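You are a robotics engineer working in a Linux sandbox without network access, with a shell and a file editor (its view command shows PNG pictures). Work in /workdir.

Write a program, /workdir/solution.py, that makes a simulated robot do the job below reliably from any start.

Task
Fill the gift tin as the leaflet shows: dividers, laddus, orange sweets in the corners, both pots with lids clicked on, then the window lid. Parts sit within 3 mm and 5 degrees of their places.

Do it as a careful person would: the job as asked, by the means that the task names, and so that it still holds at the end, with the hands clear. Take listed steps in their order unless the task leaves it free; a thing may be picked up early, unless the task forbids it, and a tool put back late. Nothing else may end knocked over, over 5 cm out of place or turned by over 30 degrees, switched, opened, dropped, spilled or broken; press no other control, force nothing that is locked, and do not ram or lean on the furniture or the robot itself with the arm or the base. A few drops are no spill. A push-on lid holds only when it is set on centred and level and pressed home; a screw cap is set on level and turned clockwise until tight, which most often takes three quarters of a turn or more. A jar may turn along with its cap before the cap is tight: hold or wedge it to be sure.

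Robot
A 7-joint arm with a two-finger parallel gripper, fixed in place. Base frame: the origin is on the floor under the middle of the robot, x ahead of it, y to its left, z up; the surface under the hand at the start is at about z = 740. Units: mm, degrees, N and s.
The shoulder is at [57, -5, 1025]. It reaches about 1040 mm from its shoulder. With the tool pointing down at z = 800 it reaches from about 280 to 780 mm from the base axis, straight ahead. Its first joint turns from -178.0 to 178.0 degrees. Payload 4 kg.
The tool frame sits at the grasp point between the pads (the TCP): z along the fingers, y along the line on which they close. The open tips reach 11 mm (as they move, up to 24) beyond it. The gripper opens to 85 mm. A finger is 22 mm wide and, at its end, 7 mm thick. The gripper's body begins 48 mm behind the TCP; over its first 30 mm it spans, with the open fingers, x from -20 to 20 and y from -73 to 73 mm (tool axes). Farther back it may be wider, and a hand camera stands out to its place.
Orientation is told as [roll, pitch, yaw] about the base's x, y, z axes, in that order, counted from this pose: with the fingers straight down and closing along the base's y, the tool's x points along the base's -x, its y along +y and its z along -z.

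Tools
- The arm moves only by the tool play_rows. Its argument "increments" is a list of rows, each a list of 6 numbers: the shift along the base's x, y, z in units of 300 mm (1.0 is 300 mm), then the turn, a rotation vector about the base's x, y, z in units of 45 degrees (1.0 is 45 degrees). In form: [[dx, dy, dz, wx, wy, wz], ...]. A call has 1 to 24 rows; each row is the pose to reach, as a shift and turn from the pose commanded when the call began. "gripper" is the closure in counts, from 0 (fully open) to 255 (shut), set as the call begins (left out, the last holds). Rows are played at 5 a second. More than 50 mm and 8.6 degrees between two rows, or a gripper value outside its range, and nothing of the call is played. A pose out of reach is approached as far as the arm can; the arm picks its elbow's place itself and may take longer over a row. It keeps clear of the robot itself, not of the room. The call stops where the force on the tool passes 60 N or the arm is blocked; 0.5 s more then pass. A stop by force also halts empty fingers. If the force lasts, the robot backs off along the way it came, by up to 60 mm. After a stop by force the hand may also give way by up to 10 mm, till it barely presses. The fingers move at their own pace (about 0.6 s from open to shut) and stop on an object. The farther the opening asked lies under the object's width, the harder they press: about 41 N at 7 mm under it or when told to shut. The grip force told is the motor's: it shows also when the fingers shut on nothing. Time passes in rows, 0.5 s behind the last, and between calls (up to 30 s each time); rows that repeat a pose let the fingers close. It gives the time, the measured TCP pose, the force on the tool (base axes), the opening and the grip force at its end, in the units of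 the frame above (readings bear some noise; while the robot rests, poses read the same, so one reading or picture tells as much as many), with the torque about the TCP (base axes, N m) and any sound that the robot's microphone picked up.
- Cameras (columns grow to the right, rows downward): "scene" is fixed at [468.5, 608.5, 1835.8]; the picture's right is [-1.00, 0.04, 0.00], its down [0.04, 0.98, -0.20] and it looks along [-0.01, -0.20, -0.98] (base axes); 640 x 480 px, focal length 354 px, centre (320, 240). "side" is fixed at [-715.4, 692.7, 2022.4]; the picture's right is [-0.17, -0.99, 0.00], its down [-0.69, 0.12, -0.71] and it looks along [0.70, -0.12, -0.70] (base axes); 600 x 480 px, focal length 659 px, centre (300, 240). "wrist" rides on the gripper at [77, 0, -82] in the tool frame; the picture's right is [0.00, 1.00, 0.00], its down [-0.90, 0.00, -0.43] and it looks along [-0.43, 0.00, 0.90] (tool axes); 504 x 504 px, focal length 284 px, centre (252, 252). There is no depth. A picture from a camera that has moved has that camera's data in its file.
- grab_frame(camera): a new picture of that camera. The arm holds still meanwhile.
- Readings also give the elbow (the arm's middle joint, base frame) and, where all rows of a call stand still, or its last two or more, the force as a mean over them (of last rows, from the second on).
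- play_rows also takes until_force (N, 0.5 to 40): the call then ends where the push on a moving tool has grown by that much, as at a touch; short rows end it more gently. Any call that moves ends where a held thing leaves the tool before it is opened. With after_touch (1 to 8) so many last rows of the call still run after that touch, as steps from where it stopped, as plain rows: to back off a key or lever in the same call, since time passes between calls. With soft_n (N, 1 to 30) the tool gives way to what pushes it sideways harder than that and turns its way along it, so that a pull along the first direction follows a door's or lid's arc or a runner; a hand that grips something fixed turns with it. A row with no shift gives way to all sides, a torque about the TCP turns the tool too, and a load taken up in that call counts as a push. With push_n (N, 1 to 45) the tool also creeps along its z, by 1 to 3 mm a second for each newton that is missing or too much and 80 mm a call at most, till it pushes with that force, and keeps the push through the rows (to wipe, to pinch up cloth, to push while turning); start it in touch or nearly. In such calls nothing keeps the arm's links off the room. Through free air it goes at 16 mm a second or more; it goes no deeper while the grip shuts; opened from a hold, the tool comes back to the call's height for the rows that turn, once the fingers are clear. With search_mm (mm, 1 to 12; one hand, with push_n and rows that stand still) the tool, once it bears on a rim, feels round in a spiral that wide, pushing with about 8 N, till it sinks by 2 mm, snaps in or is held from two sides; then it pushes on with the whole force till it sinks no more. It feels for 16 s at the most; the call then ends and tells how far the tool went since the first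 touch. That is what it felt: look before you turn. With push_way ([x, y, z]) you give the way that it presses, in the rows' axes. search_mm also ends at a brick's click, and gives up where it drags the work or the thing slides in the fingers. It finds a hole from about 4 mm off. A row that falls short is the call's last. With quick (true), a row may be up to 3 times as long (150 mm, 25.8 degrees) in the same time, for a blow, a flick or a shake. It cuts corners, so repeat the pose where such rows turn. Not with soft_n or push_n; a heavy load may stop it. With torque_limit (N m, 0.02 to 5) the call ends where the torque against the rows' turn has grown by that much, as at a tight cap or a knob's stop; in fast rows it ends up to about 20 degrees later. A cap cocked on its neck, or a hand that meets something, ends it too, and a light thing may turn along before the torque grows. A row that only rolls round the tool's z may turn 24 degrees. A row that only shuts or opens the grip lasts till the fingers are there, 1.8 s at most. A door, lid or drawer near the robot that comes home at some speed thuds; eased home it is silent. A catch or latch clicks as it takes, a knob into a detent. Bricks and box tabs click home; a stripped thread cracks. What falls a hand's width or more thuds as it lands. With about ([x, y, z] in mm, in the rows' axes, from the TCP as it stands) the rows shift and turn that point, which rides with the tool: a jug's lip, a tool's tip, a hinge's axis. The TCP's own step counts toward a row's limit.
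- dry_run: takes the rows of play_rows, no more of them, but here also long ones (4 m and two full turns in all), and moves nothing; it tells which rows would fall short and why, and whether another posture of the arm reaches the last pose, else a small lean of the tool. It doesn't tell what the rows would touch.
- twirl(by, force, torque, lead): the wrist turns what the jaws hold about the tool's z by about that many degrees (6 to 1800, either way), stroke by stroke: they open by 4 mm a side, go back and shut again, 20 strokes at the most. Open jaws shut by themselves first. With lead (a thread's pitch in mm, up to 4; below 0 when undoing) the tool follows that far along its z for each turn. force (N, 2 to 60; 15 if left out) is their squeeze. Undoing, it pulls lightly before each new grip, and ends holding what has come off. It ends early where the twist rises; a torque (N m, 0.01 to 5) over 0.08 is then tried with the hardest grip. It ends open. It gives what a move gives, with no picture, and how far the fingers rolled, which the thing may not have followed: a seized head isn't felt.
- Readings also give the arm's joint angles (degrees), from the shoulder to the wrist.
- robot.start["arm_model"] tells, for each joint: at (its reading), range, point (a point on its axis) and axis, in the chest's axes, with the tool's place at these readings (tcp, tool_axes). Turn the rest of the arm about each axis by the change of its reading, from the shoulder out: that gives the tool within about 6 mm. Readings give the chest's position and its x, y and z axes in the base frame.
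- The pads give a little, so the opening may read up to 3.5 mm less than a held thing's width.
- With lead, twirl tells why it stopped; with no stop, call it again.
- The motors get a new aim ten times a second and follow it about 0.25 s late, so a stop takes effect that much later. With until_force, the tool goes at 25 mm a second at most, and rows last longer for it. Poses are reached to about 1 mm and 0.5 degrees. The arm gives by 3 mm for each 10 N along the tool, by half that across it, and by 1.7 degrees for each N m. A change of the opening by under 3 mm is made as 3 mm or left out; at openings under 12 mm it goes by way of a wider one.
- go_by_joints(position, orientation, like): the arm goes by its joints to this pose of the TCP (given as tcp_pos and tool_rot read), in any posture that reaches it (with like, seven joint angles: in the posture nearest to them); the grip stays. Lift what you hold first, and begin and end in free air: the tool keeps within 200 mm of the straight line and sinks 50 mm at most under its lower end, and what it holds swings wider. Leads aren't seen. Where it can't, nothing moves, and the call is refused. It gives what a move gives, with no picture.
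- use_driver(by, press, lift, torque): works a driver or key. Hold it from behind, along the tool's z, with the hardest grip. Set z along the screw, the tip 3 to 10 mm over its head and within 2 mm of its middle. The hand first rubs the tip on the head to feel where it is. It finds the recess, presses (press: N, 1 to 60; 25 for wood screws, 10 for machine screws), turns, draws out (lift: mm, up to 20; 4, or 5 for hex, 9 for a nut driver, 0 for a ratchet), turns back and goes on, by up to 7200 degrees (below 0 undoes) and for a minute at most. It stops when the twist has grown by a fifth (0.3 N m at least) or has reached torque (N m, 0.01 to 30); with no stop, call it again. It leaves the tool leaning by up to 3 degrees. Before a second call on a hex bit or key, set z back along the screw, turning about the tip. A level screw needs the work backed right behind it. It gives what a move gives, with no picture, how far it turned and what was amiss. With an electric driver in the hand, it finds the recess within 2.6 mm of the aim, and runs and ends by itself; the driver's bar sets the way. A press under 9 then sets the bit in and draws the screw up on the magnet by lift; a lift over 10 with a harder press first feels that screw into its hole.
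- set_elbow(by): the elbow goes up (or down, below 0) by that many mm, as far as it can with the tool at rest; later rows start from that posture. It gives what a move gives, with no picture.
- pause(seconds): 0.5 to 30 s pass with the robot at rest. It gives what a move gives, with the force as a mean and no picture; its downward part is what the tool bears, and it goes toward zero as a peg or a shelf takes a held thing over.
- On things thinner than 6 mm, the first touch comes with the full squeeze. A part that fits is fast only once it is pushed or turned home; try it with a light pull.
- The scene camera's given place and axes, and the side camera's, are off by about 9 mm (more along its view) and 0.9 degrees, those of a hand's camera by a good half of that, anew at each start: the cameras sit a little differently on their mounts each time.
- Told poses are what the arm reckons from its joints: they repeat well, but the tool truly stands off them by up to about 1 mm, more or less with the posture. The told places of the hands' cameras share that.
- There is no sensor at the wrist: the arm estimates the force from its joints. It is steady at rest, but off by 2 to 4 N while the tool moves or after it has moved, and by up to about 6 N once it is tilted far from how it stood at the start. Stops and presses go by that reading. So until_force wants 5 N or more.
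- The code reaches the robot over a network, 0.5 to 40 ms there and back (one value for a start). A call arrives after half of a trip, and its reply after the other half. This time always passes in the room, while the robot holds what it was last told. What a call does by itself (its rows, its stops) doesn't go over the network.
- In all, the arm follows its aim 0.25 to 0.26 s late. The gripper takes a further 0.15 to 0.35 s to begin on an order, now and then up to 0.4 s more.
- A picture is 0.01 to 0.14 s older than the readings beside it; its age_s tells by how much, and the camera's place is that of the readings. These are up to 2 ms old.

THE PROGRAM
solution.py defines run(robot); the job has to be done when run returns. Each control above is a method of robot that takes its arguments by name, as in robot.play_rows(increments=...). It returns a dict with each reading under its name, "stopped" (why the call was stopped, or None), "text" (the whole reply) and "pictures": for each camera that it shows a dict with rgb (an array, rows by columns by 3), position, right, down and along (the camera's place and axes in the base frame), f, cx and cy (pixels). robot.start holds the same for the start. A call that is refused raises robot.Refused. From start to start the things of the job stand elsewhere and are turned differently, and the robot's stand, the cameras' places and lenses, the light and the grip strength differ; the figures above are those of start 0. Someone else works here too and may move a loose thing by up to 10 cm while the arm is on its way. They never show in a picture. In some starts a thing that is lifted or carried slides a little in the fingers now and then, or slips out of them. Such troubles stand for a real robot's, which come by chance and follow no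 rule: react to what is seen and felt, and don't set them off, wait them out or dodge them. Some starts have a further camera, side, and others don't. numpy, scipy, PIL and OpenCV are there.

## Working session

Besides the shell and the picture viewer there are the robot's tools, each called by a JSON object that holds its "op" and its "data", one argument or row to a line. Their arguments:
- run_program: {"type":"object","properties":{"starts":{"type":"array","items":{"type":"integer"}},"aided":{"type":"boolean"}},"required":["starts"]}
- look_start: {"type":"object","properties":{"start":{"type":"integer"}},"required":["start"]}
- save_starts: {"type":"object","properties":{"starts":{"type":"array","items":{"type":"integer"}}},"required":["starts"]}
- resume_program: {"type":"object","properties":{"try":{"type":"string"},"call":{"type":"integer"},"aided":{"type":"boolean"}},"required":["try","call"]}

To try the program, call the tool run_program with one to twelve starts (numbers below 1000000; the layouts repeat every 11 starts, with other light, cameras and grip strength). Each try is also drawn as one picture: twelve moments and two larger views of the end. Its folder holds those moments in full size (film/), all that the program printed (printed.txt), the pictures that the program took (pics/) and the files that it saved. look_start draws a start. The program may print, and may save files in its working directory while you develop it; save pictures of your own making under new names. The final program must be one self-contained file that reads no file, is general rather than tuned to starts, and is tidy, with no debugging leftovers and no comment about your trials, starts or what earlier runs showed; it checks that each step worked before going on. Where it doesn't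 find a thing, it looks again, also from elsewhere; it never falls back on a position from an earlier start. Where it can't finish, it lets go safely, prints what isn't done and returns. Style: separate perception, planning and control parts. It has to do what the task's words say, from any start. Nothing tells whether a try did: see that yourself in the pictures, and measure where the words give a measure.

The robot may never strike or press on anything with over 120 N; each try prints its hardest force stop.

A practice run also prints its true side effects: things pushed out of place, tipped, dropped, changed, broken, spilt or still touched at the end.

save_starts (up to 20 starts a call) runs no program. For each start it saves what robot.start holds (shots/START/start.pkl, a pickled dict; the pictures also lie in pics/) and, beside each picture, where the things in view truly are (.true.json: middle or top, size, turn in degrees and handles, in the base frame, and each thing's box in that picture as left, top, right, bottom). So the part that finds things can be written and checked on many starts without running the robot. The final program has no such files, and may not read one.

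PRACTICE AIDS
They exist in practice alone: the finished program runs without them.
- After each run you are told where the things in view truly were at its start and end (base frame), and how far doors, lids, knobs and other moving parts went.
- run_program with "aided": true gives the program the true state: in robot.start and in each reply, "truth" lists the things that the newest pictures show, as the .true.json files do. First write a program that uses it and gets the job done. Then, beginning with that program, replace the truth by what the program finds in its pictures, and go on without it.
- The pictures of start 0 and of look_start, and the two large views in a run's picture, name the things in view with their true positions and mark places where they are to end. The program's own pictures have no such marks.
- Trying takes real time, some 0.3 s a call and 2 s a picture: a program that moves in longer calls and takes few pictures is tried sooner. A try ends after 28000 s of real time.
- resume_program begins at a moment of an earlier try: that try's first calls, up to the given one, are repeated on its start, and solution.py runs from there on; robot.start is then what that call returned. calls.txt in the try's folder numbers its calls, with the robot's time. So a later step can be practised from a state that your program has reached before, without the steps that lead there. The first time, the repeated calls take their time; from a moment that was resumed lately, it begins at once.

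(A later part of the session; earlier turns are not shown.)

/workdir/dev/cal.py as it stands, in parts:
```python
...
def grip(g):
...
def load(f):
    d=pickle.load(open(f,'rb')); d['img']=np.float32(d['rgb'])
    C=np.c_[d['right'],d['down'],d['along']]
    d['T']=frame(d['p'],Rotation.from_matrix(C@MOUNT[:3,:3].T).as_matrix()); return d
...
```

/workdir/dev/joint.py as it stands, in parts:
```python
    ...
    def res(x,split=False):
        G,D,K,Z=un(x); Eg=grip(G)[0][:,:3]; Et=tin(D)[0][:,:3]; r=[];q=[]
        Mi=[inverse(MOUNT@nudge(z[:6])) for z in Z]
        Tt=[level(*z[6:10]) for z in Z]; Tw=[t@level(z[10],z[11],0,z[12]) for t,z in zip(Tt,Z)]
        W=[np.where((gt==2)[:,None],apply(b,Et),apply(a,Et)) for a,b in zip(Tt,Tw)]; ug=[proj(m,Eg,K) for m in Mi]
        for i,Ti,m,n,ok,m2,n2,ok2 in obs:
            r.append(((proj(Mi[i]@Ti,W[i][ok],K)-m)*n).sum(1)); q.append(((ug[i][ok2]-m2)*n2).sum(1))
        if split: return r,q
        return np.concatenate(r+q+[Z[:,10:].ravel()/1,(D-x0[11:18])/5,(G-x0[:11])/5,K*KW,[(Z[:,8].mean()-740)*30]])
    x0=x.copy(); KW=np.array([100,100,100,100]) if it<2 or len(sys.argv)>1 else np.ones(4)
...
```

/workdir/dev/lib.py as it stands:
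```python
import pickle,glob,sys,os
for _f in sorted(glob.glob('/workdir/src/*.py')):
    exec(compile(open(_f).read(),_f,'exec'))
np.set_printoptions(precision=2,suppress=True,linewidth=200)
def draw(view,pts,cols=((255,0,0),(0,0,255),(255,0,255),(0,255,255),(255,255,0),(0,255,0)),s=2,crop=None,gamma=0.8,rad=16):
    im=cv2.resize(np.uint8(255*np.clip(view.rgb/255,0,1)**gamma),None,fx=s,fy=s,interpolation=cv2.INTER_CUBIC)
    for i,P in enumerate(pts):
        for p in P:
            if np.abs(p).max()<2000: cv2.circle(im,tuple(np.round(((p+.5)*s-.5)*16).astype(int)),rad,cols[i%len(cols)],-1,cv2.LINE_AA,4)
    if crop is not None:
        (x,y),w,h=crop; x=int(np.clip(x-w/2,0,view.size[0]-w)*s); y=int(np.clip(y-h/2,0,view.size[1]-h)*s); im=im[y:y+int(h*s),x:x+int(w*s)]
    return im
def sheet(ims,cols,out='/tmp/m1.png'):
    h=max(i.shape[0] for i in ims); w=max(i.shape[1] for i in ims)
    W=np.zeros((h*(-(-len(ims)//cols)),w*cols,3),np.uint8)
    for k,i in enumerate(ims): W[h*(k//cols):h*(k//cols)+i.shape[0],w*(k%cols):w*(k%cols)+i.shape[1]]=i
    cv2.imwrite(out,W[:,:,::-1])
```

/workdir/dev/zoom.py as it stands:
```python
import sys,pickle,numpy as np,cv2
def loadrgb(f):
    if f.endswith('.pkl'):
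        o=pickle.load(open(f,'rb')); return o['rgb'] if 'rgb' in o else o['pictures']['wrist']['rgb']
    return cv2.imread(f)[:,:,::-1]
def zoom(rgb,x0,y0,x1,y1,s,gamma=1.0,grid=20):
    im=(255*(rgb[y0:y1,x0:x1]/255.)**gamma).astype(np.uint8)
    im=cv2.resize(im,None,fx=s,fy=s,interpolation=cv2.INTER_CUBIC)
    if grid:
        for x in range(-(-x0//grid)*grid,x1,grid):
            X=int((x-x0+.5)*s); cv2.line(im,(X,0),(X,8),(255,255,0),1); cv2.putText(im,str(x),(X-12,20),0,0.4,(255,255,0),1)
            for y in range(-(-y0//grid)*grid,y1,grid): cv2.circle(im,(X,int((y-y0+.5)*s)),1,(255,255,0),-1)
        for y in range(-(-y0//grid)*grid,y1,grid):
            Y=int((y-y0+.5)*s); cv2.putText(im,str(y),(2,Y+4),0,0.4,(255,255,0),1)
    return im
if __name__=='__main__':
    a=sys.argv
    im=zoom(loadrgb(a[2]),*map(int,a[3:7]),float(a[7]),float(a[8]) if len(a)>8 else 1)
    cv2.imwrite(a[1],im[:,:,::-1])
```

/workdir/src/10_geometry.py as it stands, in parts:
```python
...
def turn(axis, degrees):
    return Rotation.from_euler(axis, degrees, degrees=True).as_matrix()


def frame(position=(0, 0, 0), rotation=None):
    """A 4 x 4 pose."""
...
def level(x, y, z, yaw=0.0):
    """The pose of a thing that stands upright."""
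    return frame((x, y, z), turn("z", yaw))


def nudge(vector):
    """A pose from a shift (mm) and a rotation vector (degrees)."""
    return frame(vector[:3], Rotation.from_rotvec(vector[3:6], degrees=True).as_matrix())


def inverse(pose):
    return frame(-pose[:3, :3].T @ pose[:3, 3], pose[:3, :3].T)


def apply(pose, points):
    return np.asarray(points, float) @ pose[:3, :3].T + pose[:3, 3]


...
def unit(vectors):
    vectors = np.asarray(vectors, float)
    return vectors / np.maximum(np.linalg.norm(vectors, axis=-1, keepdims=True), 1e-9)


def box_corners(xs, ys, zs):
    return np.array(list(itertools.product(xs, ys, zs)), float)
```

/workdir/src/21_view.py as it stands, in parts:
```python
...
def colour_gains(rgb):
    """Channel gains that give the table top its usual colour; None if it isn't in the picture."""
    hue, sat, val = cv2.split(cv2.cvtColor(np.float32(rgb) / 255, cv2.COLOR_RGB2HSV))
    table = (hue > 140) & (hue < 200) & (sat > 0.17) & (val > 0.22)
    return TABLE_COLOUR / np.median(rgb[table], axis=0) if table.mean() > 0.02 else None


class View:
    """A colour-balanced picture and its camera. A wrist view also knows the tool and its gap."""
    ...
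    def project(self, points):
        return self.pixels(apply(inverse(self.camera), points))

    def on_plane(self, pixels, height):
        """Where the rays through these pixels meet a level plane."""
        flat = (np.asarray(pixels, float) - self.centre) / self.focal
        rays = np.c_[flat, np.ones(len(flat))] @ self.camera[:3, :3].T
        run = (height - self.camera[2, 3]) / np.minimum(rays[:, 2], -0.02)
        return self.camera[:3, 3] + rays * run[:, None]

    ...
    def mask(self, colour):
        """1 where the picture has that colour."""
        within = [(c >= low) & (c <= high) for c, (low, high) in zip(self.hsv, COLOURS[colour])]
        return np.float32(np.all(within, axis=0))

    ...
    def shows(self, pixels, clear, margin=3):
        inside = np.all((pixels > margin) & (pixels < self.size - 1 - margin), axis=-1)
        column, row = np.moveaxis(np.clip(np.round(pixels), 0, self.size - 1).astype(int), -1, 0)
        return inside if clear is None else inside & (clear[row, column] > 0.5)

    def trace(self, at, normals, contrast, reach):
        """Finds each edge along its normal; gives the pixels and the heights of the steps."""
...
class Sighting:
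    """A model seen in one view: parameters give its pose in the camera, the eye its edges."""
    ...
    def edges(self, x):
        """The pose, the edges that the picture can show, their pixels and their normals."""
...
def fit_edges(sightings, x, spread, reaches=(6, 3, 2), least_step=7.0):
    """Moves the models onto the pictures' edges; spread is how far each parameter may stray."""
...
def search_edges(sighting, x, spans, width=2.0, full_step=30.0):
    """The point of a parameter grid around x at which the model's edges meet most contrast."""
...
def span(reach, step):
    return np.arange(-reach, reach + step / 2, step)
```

```bash
cd /workdir; sed -i 's/\[(Z\[:,8\].mean()-740)\*30\]/[(Z[:,8].mean()-740)*30],np.repeat([(D[0]+D[2]\/2-103.5)*3,(D[1]+D[2]\/2-78)*3],300)/' dev/joint.py; python3 dev/joint.py fix | tail -10 | cut -c1-250
cat > src/20_parts.py <<'E'
# ----------------------------------------------------------------------------------------------
# Sizes of the gripper and of the parts
# ----------------------------------------------------------------------------------------------

OPEN_GAP = 85.2
CAMERA_MOUNT = frame((76.9, 0, -81.5), turn("y", -25.5) @ turn("z", 90))


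def tip_reach(gap):
    """How far the finger tips stand beyond the TCP at this opening."""
    return -32.0 + np.sqrt(57.15 ** 2 - (gap / 2 - 5) ** 2)


def gripper_solids(gap):
    """Convex pieces, in the tool frame, that together enclose the fingers and the palm."""
    tip, solids = tip_reach(gap), [box_corners((-38, 20), (-38, 38), (-78, -49))]
    for side in (-1, 1):
        solids.append(box_corners((-11, 11), side * (gap / 2 + np.array([0, 7.0])), (tip - 38, tip)))
        knuckle = box_corners((-14, 14), side * (gap / 2 + np.array([1, 21.0])), [tip - 36])
        back = box_corners((-8, 8), side * (gap / 2 + np.array([7, 11.0])), [tip - 6])
        root = box_corners((-19, 19), side * np.array([8.0, 50 + gap / 4]), [-72])
        solids += [np.vstack([back, knuckle]), np.vstack([knuckle, root])]
    return solids


E
cat >> dev/lib.py <<'E'
def rawview(f,X):
    d=pickle.load(open(f,'rb')); C=np.c_[d['right'],d['down'],d['along']]
    T=frame(d['p'],Rotation.from_matrix(C@CAMERA_MOUNT[:3,:3].T).as_matrix())
    g=colour_gains(d['rgb']); v=View(d,T@CAMERA_MOUNT@nudge(X),np.ones(3) if g is None else g,T,d['gap']); v.truth=d.get('truth'); return v
_J=pickle.load(open('/workdir/dev/joint.pk','rb')); JX={s:z[:6] for s,z in zip(_J[0],_J[4])}; JT={s:z[6:10] for s,z in zip(_J[0],_J[4])}
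def jv(s,n): return rawview(f'/workdir/runs/005_start{s}/{n}.pkl',JX[s])
def tri(obs):
    A=np.zeros((3,3));b=np.zeros(3)
    for v,uv in obs:
        d=unit(v.camera[:3,:3]@np.r_[(np.array(uv)-v.centre)/v.focal,1]); M=np.eye(3)-np.outer(d,d); A+=M; b+=M@v.camera[:3,3]
    p=np.linalg.solve(A,b); return p,[float(np.linalg.norm(v.project(p)-uv).round(1)) for v,uv in obs]
E
cat > /tmp/a.py <<'E'
exec(open('/workdir/dev/lib.py').read())
import cal
G=_J[1]
def seg(a,b,out,w,n): return cal.seg(a,b,out,w,n)
E,g=cal.grip(G)
v=rawview('runs/004_start4/rib1.pkl',np.zeros(6))
s=Sighting(v,lambda eye:E,lambda x:inverse(CAMERA_MOUNT@nudge(np.r_[x,0,0,0][:6])))
x=search_edges(s,np.zeros(3),[span(16,1),span(16,1),span(18,3)])
f=fit_edges([s],np.r_[x,0,0,0],np.array([9,9,9,.5,.5,.5])); print(x,f)
JX[4]=f.x; ims=[]
for gg in [0,60,120,180,230,255]:
    v=rawview(f'runs/004_start4/g{gg}.pkl',JX[4]); r=[]
    for side in (1,-1):
        e=E[(g<3)&(E[:,1]*side>0)]
        s=Sighting(v,lambda eye:e,lambda x:inverse(CAMERA_MOUNT@nudge(JX[4]))@frame((0,x[0]*side,x[1])))
        f=fit_edges([s],[v.gap/2-42.6,tip_reach(v.gap)-11],np.array([5,5.])); r+=[f.x+[42.6,11],round(f.share,2)]
    print(gg,v.gap/2,tip_reach(v.gap),r)
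    v.rgb[v.clear<.5]+=(40,0,0); ims.append(draw(v,[],s=1.2,crop=((252,400),504,240)))
sheet(ims,3)
E
PYTHONPATH=dev python3 /tmp/a.py
```

```text
2 [ 42.93 -11.59  11.58   7.5   48.98 -26.38  10.02 -48.55  15.42 -50.66   0.27] [102.02  76.57   2.92  32.79 124.64  99.15  12.19] [-0.01  0.04 -0.    0.01] 0.18421581189391728 0.08061893929204163
[[   4.06    2.04    8.38   -0.17    0.38   -0.41  519.59  448.84  739.93  -45.09    0.02    0.04    0.01]
 [  -0.97   -0.31  -12.56   -0.17   -0.17    0.59  634.54 -149.88  739.85  -89.95    0.02    0.11   -0.  ]
 [   0.77    6.05   -4.39    0.14   -0.15    0.08  634.71 -200.43  739.97  -89.9     0.06    0.04   -0.01]
 [   1.43   -1.4     4.2    -0.01    0.2    -0.25  636.19 -101.39  740.33  -90.33    0.1     0.25   -0.  ]
 [  -1.31    0.98   -4.53   -0.44   -0.31    0.35  634.09 -100.45  740.01  -89.98    0.04    0.06   -0.01]
 [  -4.39   -1.58   -4.01    0.09   -0.52   -0.12  684.63 -200.17  739.93  -90.07    0.02    0.09    0.01]
 [  -2.57   -3.21    3.69    0.56    0.03   -0.15  684.41 -100.31  739.99  -89.88    0.08    0.04    0.02]]
[(np.float64(-0.0), np.float64(0.2), np.int64(5635)), (np.float64(0.01), np.float64(0.24), np.int64(4926)), (np.float64(-0.0), np.float64(0.14), np.int64(5095))]
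[(0.01, 0.06), (-0.01, 0.07), (0.02, 0.13), (-0.08, 0.22), (-0.04, 0.15), (0.04, 0.09), (0.01, 0.06), (0.02, 0.12)]Traceback (most recent call last):
  File "/tmp/a.py", line 1, in <module>
    exec(open('/workdir/dev/lib.py').read())
    ~~~~^^^^^^^^^^^^^^^^^^^^^^^^^^^^^^^^^^^^
  File "<string>", line 3, in <module>
  File "/workdir/src/00_header.py", line 10, in <module>
    import cv2
ModuleNotFoundError: No module named 'cv2'
```

View /tmp/m1.png

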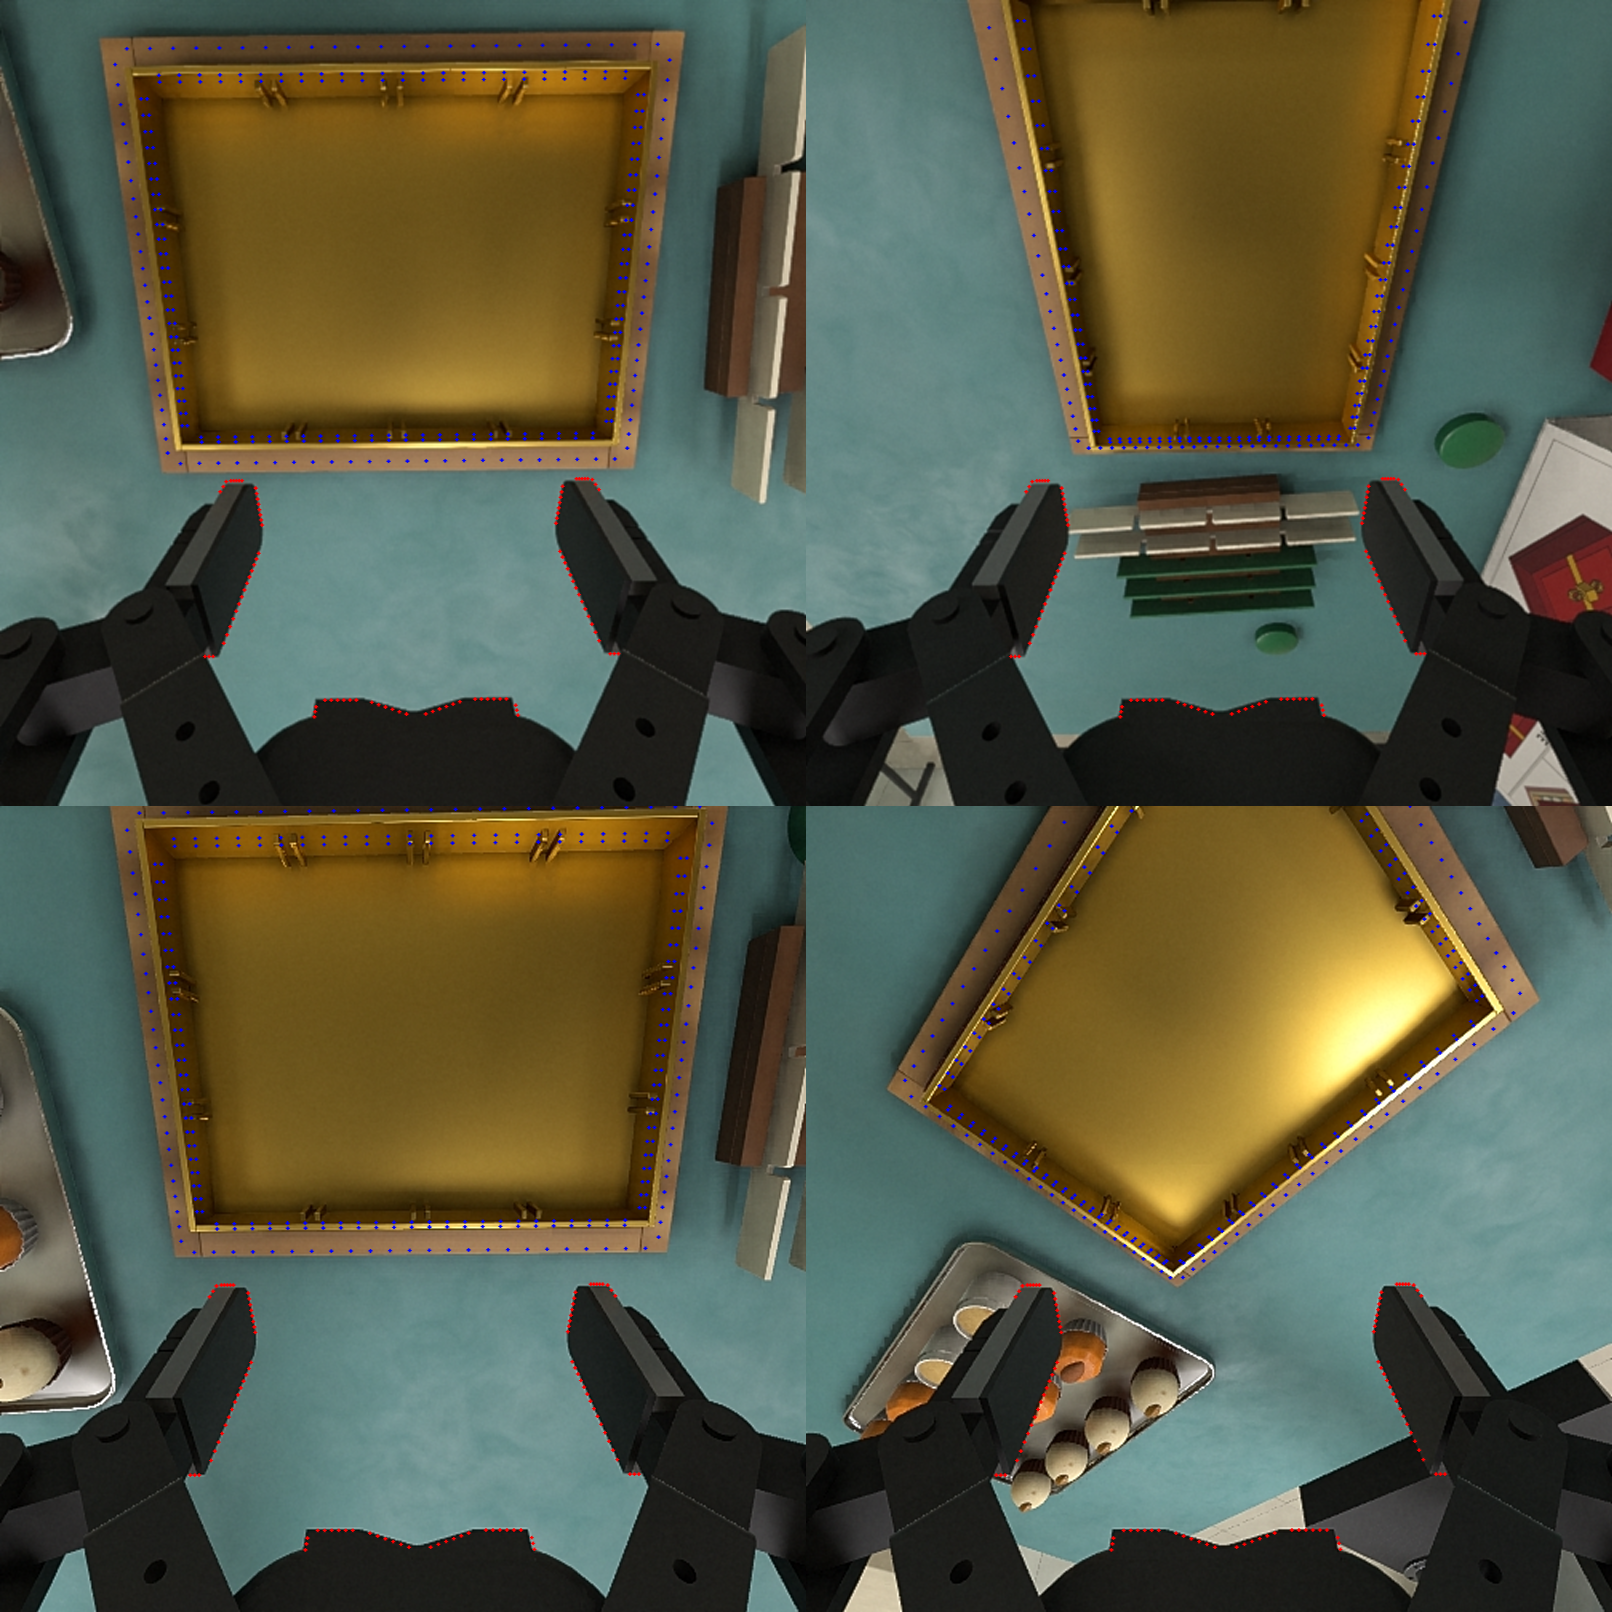

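```bash
cd /workdir; sed -i '1s/.*/import pickle,glob,sys,os; sys.path.insert(0,"\/workdir\/dev")/' dev/lib.py; rm /tmp/m1.png; python3 /tmp/a.py
```

```text
[5. 3. 0.] Fit(x=array([ 4.09,  3.57, -0.54,  0.36,  0.1 , -0.37]), hits=94, visible=96)
0 42.55 11.08271114960153 [array([42.64, 10.98]), 1.0, array([42.62, 10.9 ]), 1.0]
60 32.7 17.98832363662538 [array([32.59, 17.6 ]), 0.93, array([32.59, 17.68]), 1.0]
120 22.6 22.372442468588808 [array([22.5 , 21.69]), 0.7, array([22.53, 21.72]), 0.81]
180 12.55 24.649095314929788 [array([12.49, 23.76]), 0.48, array([12.43, 23.61]), 0.78]
230 4.2 25.144400425588508 [array([ 4.22, 24.05]), 0.93, array([ 4.03, 24.26]), 0.7]
255 0.0 24.93085718659082 [array([-0.14, 23.75]), 0.63, array([-0.21, 23.7 ]), 0.67]
```

View /tmp/m1.png

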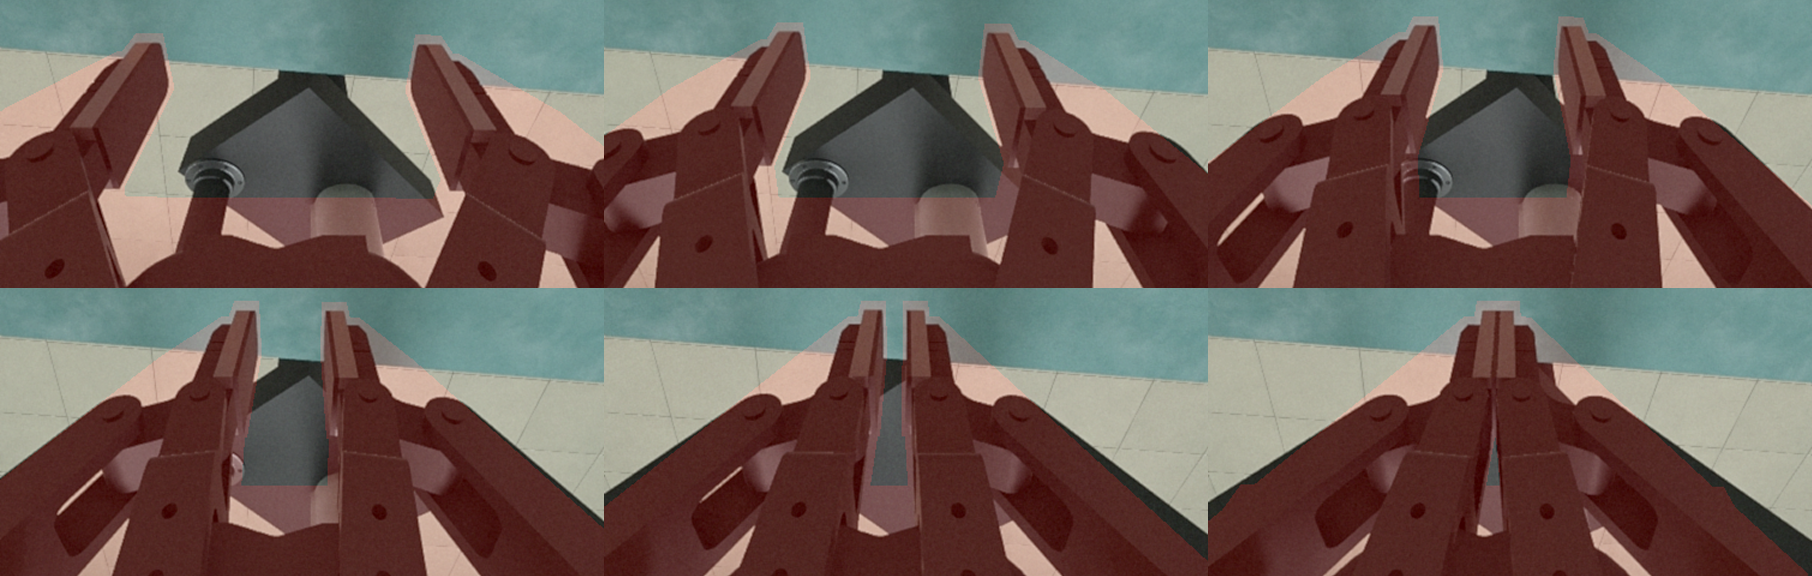

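```bash
cd /workdir; cat >> dev/lib.py <<'E'
JX[4]=np.array([4.09,3.57,-0.54,0.36,0.1,-0.37])
def v4(n): return rawview(f'/workdir/runs/004_start4/{n}.pkl',JX[4])
E
cat > /tmp/a.py <<'E'
exec(open('/workdir/dev/lib.py').read())
from zoom import *
ims=[]
def z(f,x,y,w=150,s=4): ims.append(zoom(loadrgb(f),x,y,x+w,y+w,s,0.7))
z('runs/004_start4/lid1.pkl',175,135); z('runs/004_start4/lid2.pkl',215,195);z('runs/003_start4/lid2.pkl',55,200)
z('runs/004_start4/rack2.pkl',350,60);z('runs/004_start4/pot1.pkl',195,145);z('runs/004_start4/pot0.pkl',100,140)
sheet(ims,3)
E
python3 /tmp/a.py
```

```text
(no output)
```

View /tmp/m1.png

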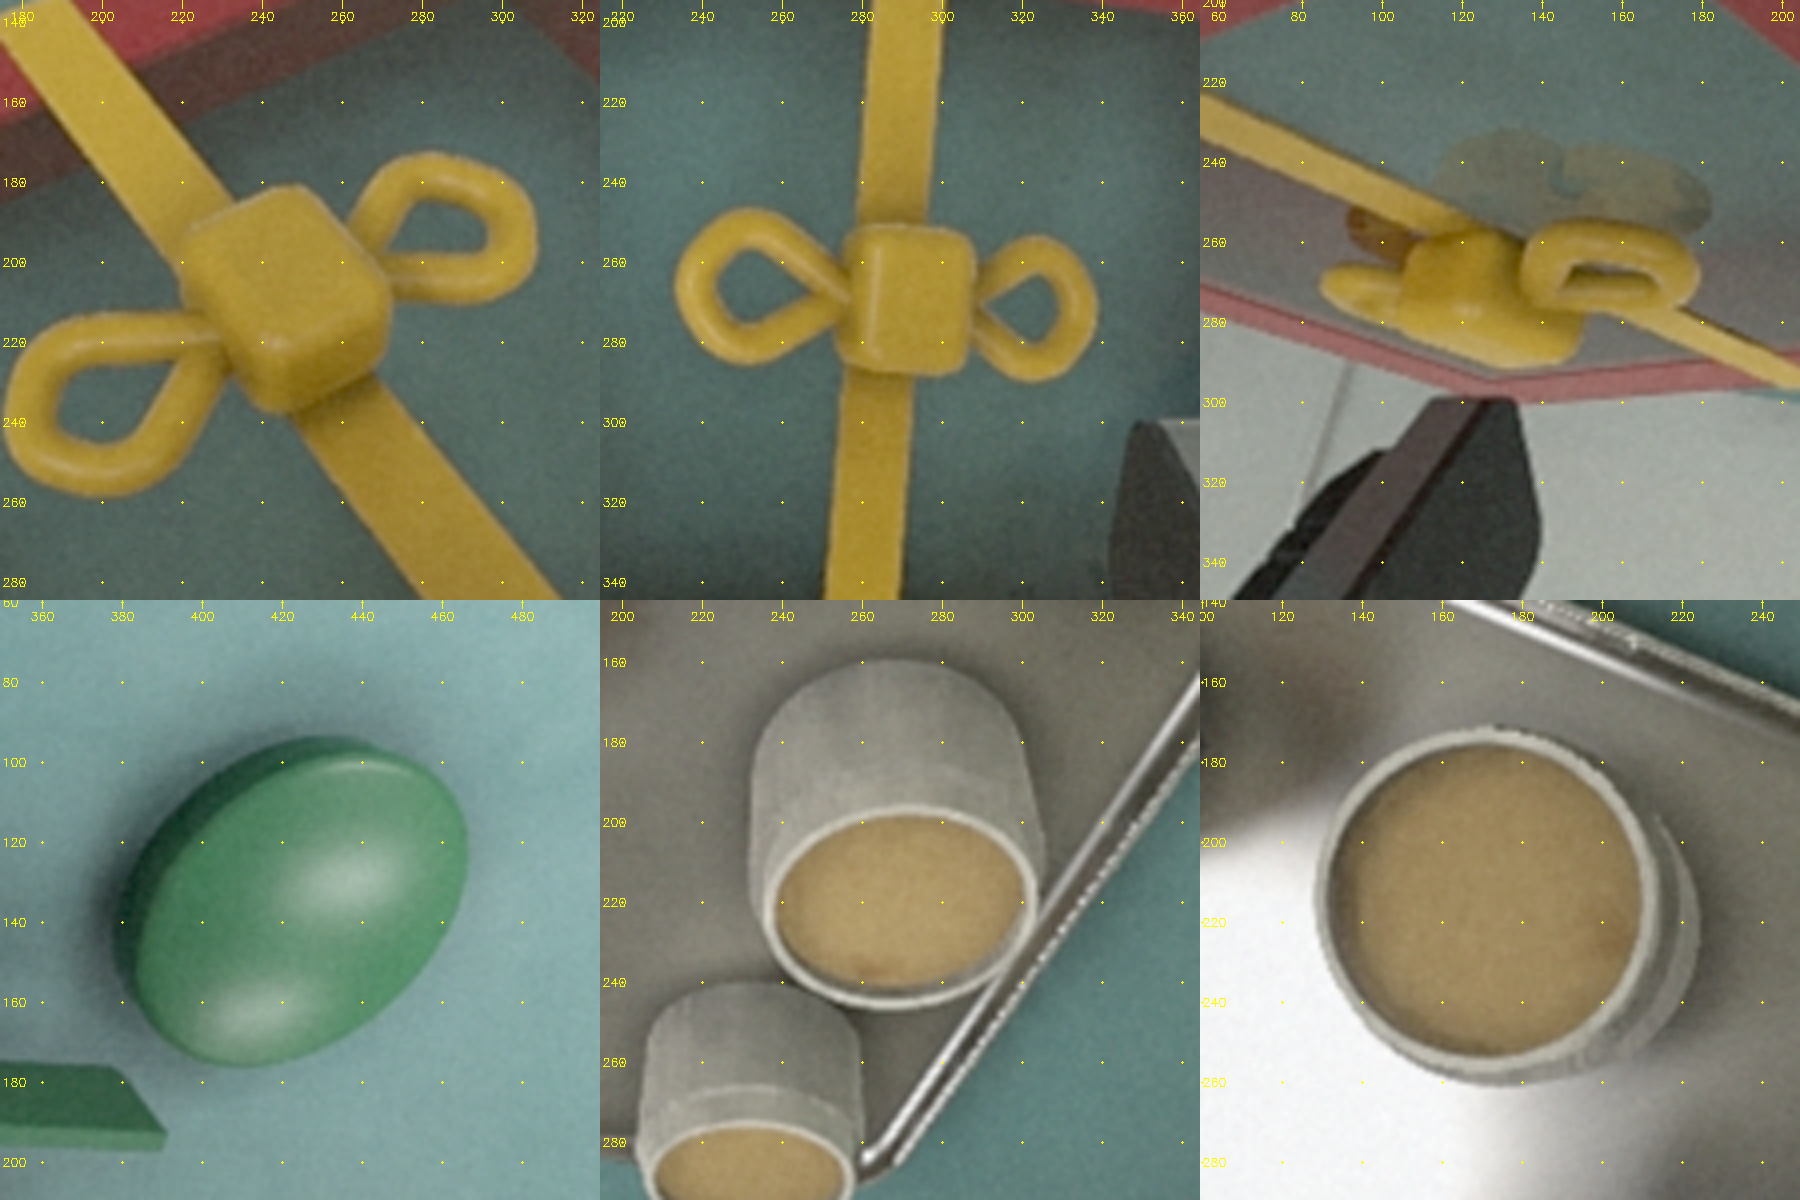

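```bash
cd /workdir; cat > src/22_outlines.py <<'E'
# ----------------------------------------------------------------------------------------------
# Perception: outlines. An outline gives, for an eye in the thing's own frame, rows of
# point (3), tangent (3), outward direction (3) and the colour contrast across the edge (3).
# ----------------------------------------------------------------------------------------------

X_AXIS, Y_AXIS = np.eye(3)[:2]
DARKER, BRIGHTER = (-0.3, -0.6, -0.6), (0.6, 0.6, 0.3)
WARMER, REDDER, YELLOWER = (0.9, -0.3, -0.5), (0.8, -0.8, 0.0), (0.2, 0.7, -0.9)
CREAMIER, GREENER, GREEN_ON_GOLD = (0.8, 0.3, -1.0), (-0.2, 1.4, -1.2), (-1.0, 0.7, 0.3)


def edge_rows(points, tangents, outward, contrast):
    return np.hstack(np.broadcast_arrays(points, tangents, outward, contrast)).astype(float)


def line(start, end, outward, contrast, count):
    points = np.linspace(start, end, count)
    return edge_rows(points, unit(points[-1] - points[0]), outward, contrast)


def circle(radius, height, count=48):
    angles = np.arange(count) * 2 * np.pi / count
    return np.c_[radius * np.cos(angles), radius * np.sin(angles), np.broadcast_to(height, count)]


def ring(radius, height, contrast):
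    outward = circle(1, 0)
    return edge_rows(circle(radius, height), np.cross(UP, outward), outward, contrast)


def lathe(profile):
    """Points on a round body with this list of (radius, height)."""
    return np.vstack([circle(radius, height) for radius, height in profile])


def silhouette(points, contrast, eye):
    """The edges of a convex body as the eye sees it."""
    sight = unit(points.mean(0) - eye)
    first = unit(np.cross(sight, Y_AXIS if abs(sight[1]) < 0.9 else X_AXIS))
    outward = circle(1, 0)[:, :2] @ np.array([first, np.cross(sight, first)])
    rays = (points - eye) / ((points - eye) @ sight)[:, None]
    farthest = points[np.argmax(outward @ rays.T, axis=1)]
    return edge_rows(farthest, np.cross(sight, outward), outward, contrast)


def rectangle(half, height, contrast, count=20, inward=False):
    """The four sides of a level rectangle."""
    sides = []
    for axis, sign in itertools.product((0, 1), (1, -1)):
        normal, along = np.eye(3)[axis] * sign, np.eye(3)[1 - axis] * (half[1 - axis] - 6)
        middle = normal * half[axis] + UP * height
        sides.append(line(middle - along, middle + along, -normal if inward else normal, contrast, count))
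    return np.vstack(sides)


def facing(edges, eye):
    """How far the eye lies on the outward side of each edge."""
    return ((eye - edges[:, :3]) * edges[:, 6:9]).sum(1)


E
cat > dev/dims.py <<'E'
exec(open('/workdir/dev/lib.py').read())
def fitdims(model,dims,items,reaches=(8,5,3,2,2),sig=3,show=None,zfix=None):
    """items: list of (views, pose4); model(dims,eye)->(edges, valid)"""
    dims=np.array(dims,float); nd=len(dims); x=np.r_[dims,np.concatenate([p for _,p in items])]; x0=x.copy()
    for reach in reaches:
        obs=[]
        for i,(vs,_) in enumerate(items):
            for v in vs:
                M=inverse(v.camera)@level(*x[nd+4*i:nd+4*i+4]); eye=inverse(M)[:3,3]
                E,ok=model(x[:nd],eye); at,n=v.lay(M,E); m,st=v.trace(at,n,E[:,9:],reach)
                ok=ok&v.shows(at,v.clear)&(st>8); obs.append((i,v,eye,ok,m,n))
        def res(x):
            r=[((v.project(apply(level(*x[nd+4*i:nd+4*i+4]),model(x[:nd],eye)[0][ok,:3]))-m[ok])*n[ok]).sum(1) for i,v,eye,ok,m,n in obs]
            return np.concatenate(r+[(x-x0)[:nd]/sig,((x-x0)[nd:].reshape(-1,4)/[20,20,.05,10]).ravel()])
        r=least_squares(res,x,loss='cauchy',f_scale=.2*reach,max_nfev=15); x=r.x
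    print('dims',x[:nd],'med',np.median(np.abs(r.fun)).round(2),'n',len(r.fun))
    ims=[]
    for i,v,eye,ok,m,n in obs:
        P=level(*x[nd+4*i:nd+4*i+4]); E,val=model(x[:nd],eye); u=v.project(apply(P,E[:,:3]))
        if show: ims.append(draw(v,[u[val]],s=show[0],crop=(np.clip(u.mean(0),0,504),show[1],show[1])))
    return x[:nd],x[nd:].reshape(-1,4),ims
def allok(E): return E,np.ones(len(E),bool)
def blob(v,col,near,z):
    m=cv2.morphologyEx(np.uint8(v.mask(col)),cv2.MORPH_CLOSE,np.ones((7,7))); best=None
    for c in cv2.findContours(m,cv2.RETR_EXTERNAL,cv2.CHAIN_APPROX_NONE)[0]:
        if cv2.contourArea(c)<500: continue
        (x,y),(w,h),a=cv2.minAreaRect(np.float32(v.on_plane(c[:,0],z)[:,:2]))
        if w<h: w,h,a=h,w,a+90
        d=np.hypot(x-near[0],y-near[1])
        if best is None or d<best[0]: best=(d,x,y,w,h,a)
    return best[1:]
def meta(s): return pickle.load(open(f'/workdir/runs/005_start{s}/meta.pk','rb'))
E
cat > /tmp/a.py <<'E'
exec(open('/workdir/dev/dims.py').read())
IM=[]
items=[]
for s,k in [(1,0),(1,1),(2,0),(3,0),(3,1),(6,0),(8,0),(8,1)]:
    vs=[jv(s,f'cap{k}{a}') for a in 'ab' if os.path.exists(f'runs/005_start{s}/cap{k}{a}.pkl')]
    b=blob(vs[0],'green',meta(s)['caps'][k][0],746); items.append((vs,[b[0],b[1],JT[s][2],0]))
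items.append(([v4('cap0'),v4('cap1'),v4('rack1')],[*blob(v4('cap0'),'green',(731,304),746)[:2],740,0]))
items.append(([v4('rack2')],[*blob(v4('rack2'),'green',(573,234),746)[:2],740,0]))
d,P,ims=fitdims(lambda d,e:allok(silhouette(lathe([(d[0],0),(d[0],d[1])]),GREENER,e)),[20.5,10],items,show=(2.4,125)); IM+=ims[:2]+ims[-2:-1]
def near(s,i,names=('tray0','tray1','tray2','tray3')):
    vs=[jv(s,n) for n in names if os.path.exists(f'runs/005_start{s}/{n}.pkl')]; t=vs[0].truth[i]; c=np.array(t['centre'])
    vs=[v for v in vs if v.shows(v.project(c),v.clear,40) and unit(v.camera[:3,3]-c)[2]>.85]
    return vs,[c[0],c[1],744+JT[s][2]-740,t['yaw']]
def pot(d,e):
    a=ring(d[0],32,CREAMIER); far=facing(a,e)<0; a[far,:3]=ring(d[1],d[2],CREAMIER)[far,:3]
    return allok(np.vstack([a,ring(d[3],32,BRIGHTER)]))
items=[near(s,15) for s in (0,1,2,3,6,7,8)]
d,P,ims=fitdims(pot,[16.5,16.5,29,18],items,(5,3,2,2),show=(2.4,125)); IM+=ims[1:4]; print((P-[p for _,p in items])[:,:2].T)
def ball(d): return lathe([(d[0]*np.cos(a),d[1]+d[0]*np.sin(a)) for a in np.radians(np.arange(-40,41,5))])
items=[near(s,i) for s in (1,3,8) for i in (6,7,10)]
d,P,ims=fitdims(lambda d,e:allok(silhouette(ball(d),CREAMIER,e)),[17,18],items,show=(2.4,125)); IM+=ims[1:4]; print((P-[p for _,p in items])[:,:2].T)
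items=[near(s,i) for s in (1,3,8) for i in (11,12,14)]
d,P,ims=fitdims(lambda d,e:allok(silhouette(lathe([(d[0],d[1]),(d[0],d[2]),(d[3],33)]),WARMER,e)),[17,14,28,13],items,show=(2.4,125)); IM+=ims[1:4]; print((P-[p for _,p in items])[:,:2].T)
def lid(d,e):
    top=rectangle(d[:2],d[2],REDDER); out=facing(top,e)>0; top[out,2]=0
    return allok(np.vstack([top,rectangle(d[3:5],d[2],REDDER,inward=True)]+[line((s*d[5],t*20,d[2]+d[6]),(s*d[5],t*55,d[2]+d[6]),(s,0,0),YELLOWER,6) for s in (1,-1) for t in (1,-1)]))
items=[]
for vs,n in [([jv(1,'lid0'),jv(1,'lid1')],(952,-128)),([jv(3,'lid0'),jv(3,'lid1')],(945,-99)),([v4('lid0'),v4('lid1'),v4('lid2')],(496,797))]:
    b=blob(vs[0],'red',n,778); print(b); items.append((vs,[b[0],b[1],740,b[4]]))
d,P,ims=fitdims(lid,[109,83.5,38,87,61.5,6,.5],items,(12,8,5,3,2,2),show=(0.6,500)); IM+=ims[:3]; print(P)
L=inverse(level(*P[2]))
print(apply(L,tri([(v4('lid1'),(244,209)),(v4('lid2'),(295,269.5))])[0]),apply(L,v4('lid2').on_plane([(284,251),(308,252),(308,288),(283,288)],795)))
print(apply(L,tri([(v4('lid1'),(306,195)),(v4('lid2'),(236,267))])[0]),apply(L,tri([(v4('lid1'),(180,243)),(v4('lid2'),(336,272))])[0]))
sheet(IM,6)
E
rm /tmp/m1.png; time python3 /tmp/a.py
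```

```text
dims [20.79  8.56] med 0.14 n 931
dims [16.44 16.51 29.54 18.25] med 0.22 n 2043
[[-0.01 -0.51 -0.05  1.63 -0.75 -0.67 -0.65]
 [ 0.41  0.51 -0.38 -0.88 -0.14  0.22 -0.35]]
dims [18.49 18.39] med 0.18 n 1363
[[-0.35 -0.79 -0.75  1.54  1.54  1.18 -0.96 -0.48 -1.19]
 [-0.1   0.19  0.54  0.2   0.24 -0.51 -0.73 -0.49 -0.15]]
dims [17.83 12.63 28.07 13.  ] med 0.4 n 1304
[[-0.07 -0.64 -0.32  1.24  1.09  1.77 -0.6  -0.39 -0.37]
 [-0.07  0.51  0.13 -0.21  0.07  0.04  0.18  0.38 -0.54]]
(898.8975830078125, -129.96121215820312, 166.00839233398438, 100.01981353759766, 98.80476665496826)
(993.4636840820312, -99.23989868164062, 167.38693237304688, 101.11967468261719, 89.0230712890625)
(448.6023254394531, 809.3599243164062, 165.57899475097656, 100.32325744628906, 93.13848114013672)
dims [109.    83.04  38.24  96.02  63.22  12.36   4.59] med 0.19 n 107
[[ 901.55 -130.04  740.     98.85]
 [ 990.5   -98.64  740.     89.08]
 [ 451.26  809.05  740.     93.09]]
[  1.2  -56.44  48.15] [[ 13.48 -46.16  55.  ]
 [ 14.44 -64.3   55.  ]
 [-10.9  -66.43  55.  ]
 [-11.99 -47.6   55.  ]]
[-18.54 -31.52  89.61] [-12.55 -32.   101.08]
real	1m43.389s
user	1m57.392s
sys	0m0.649s
```

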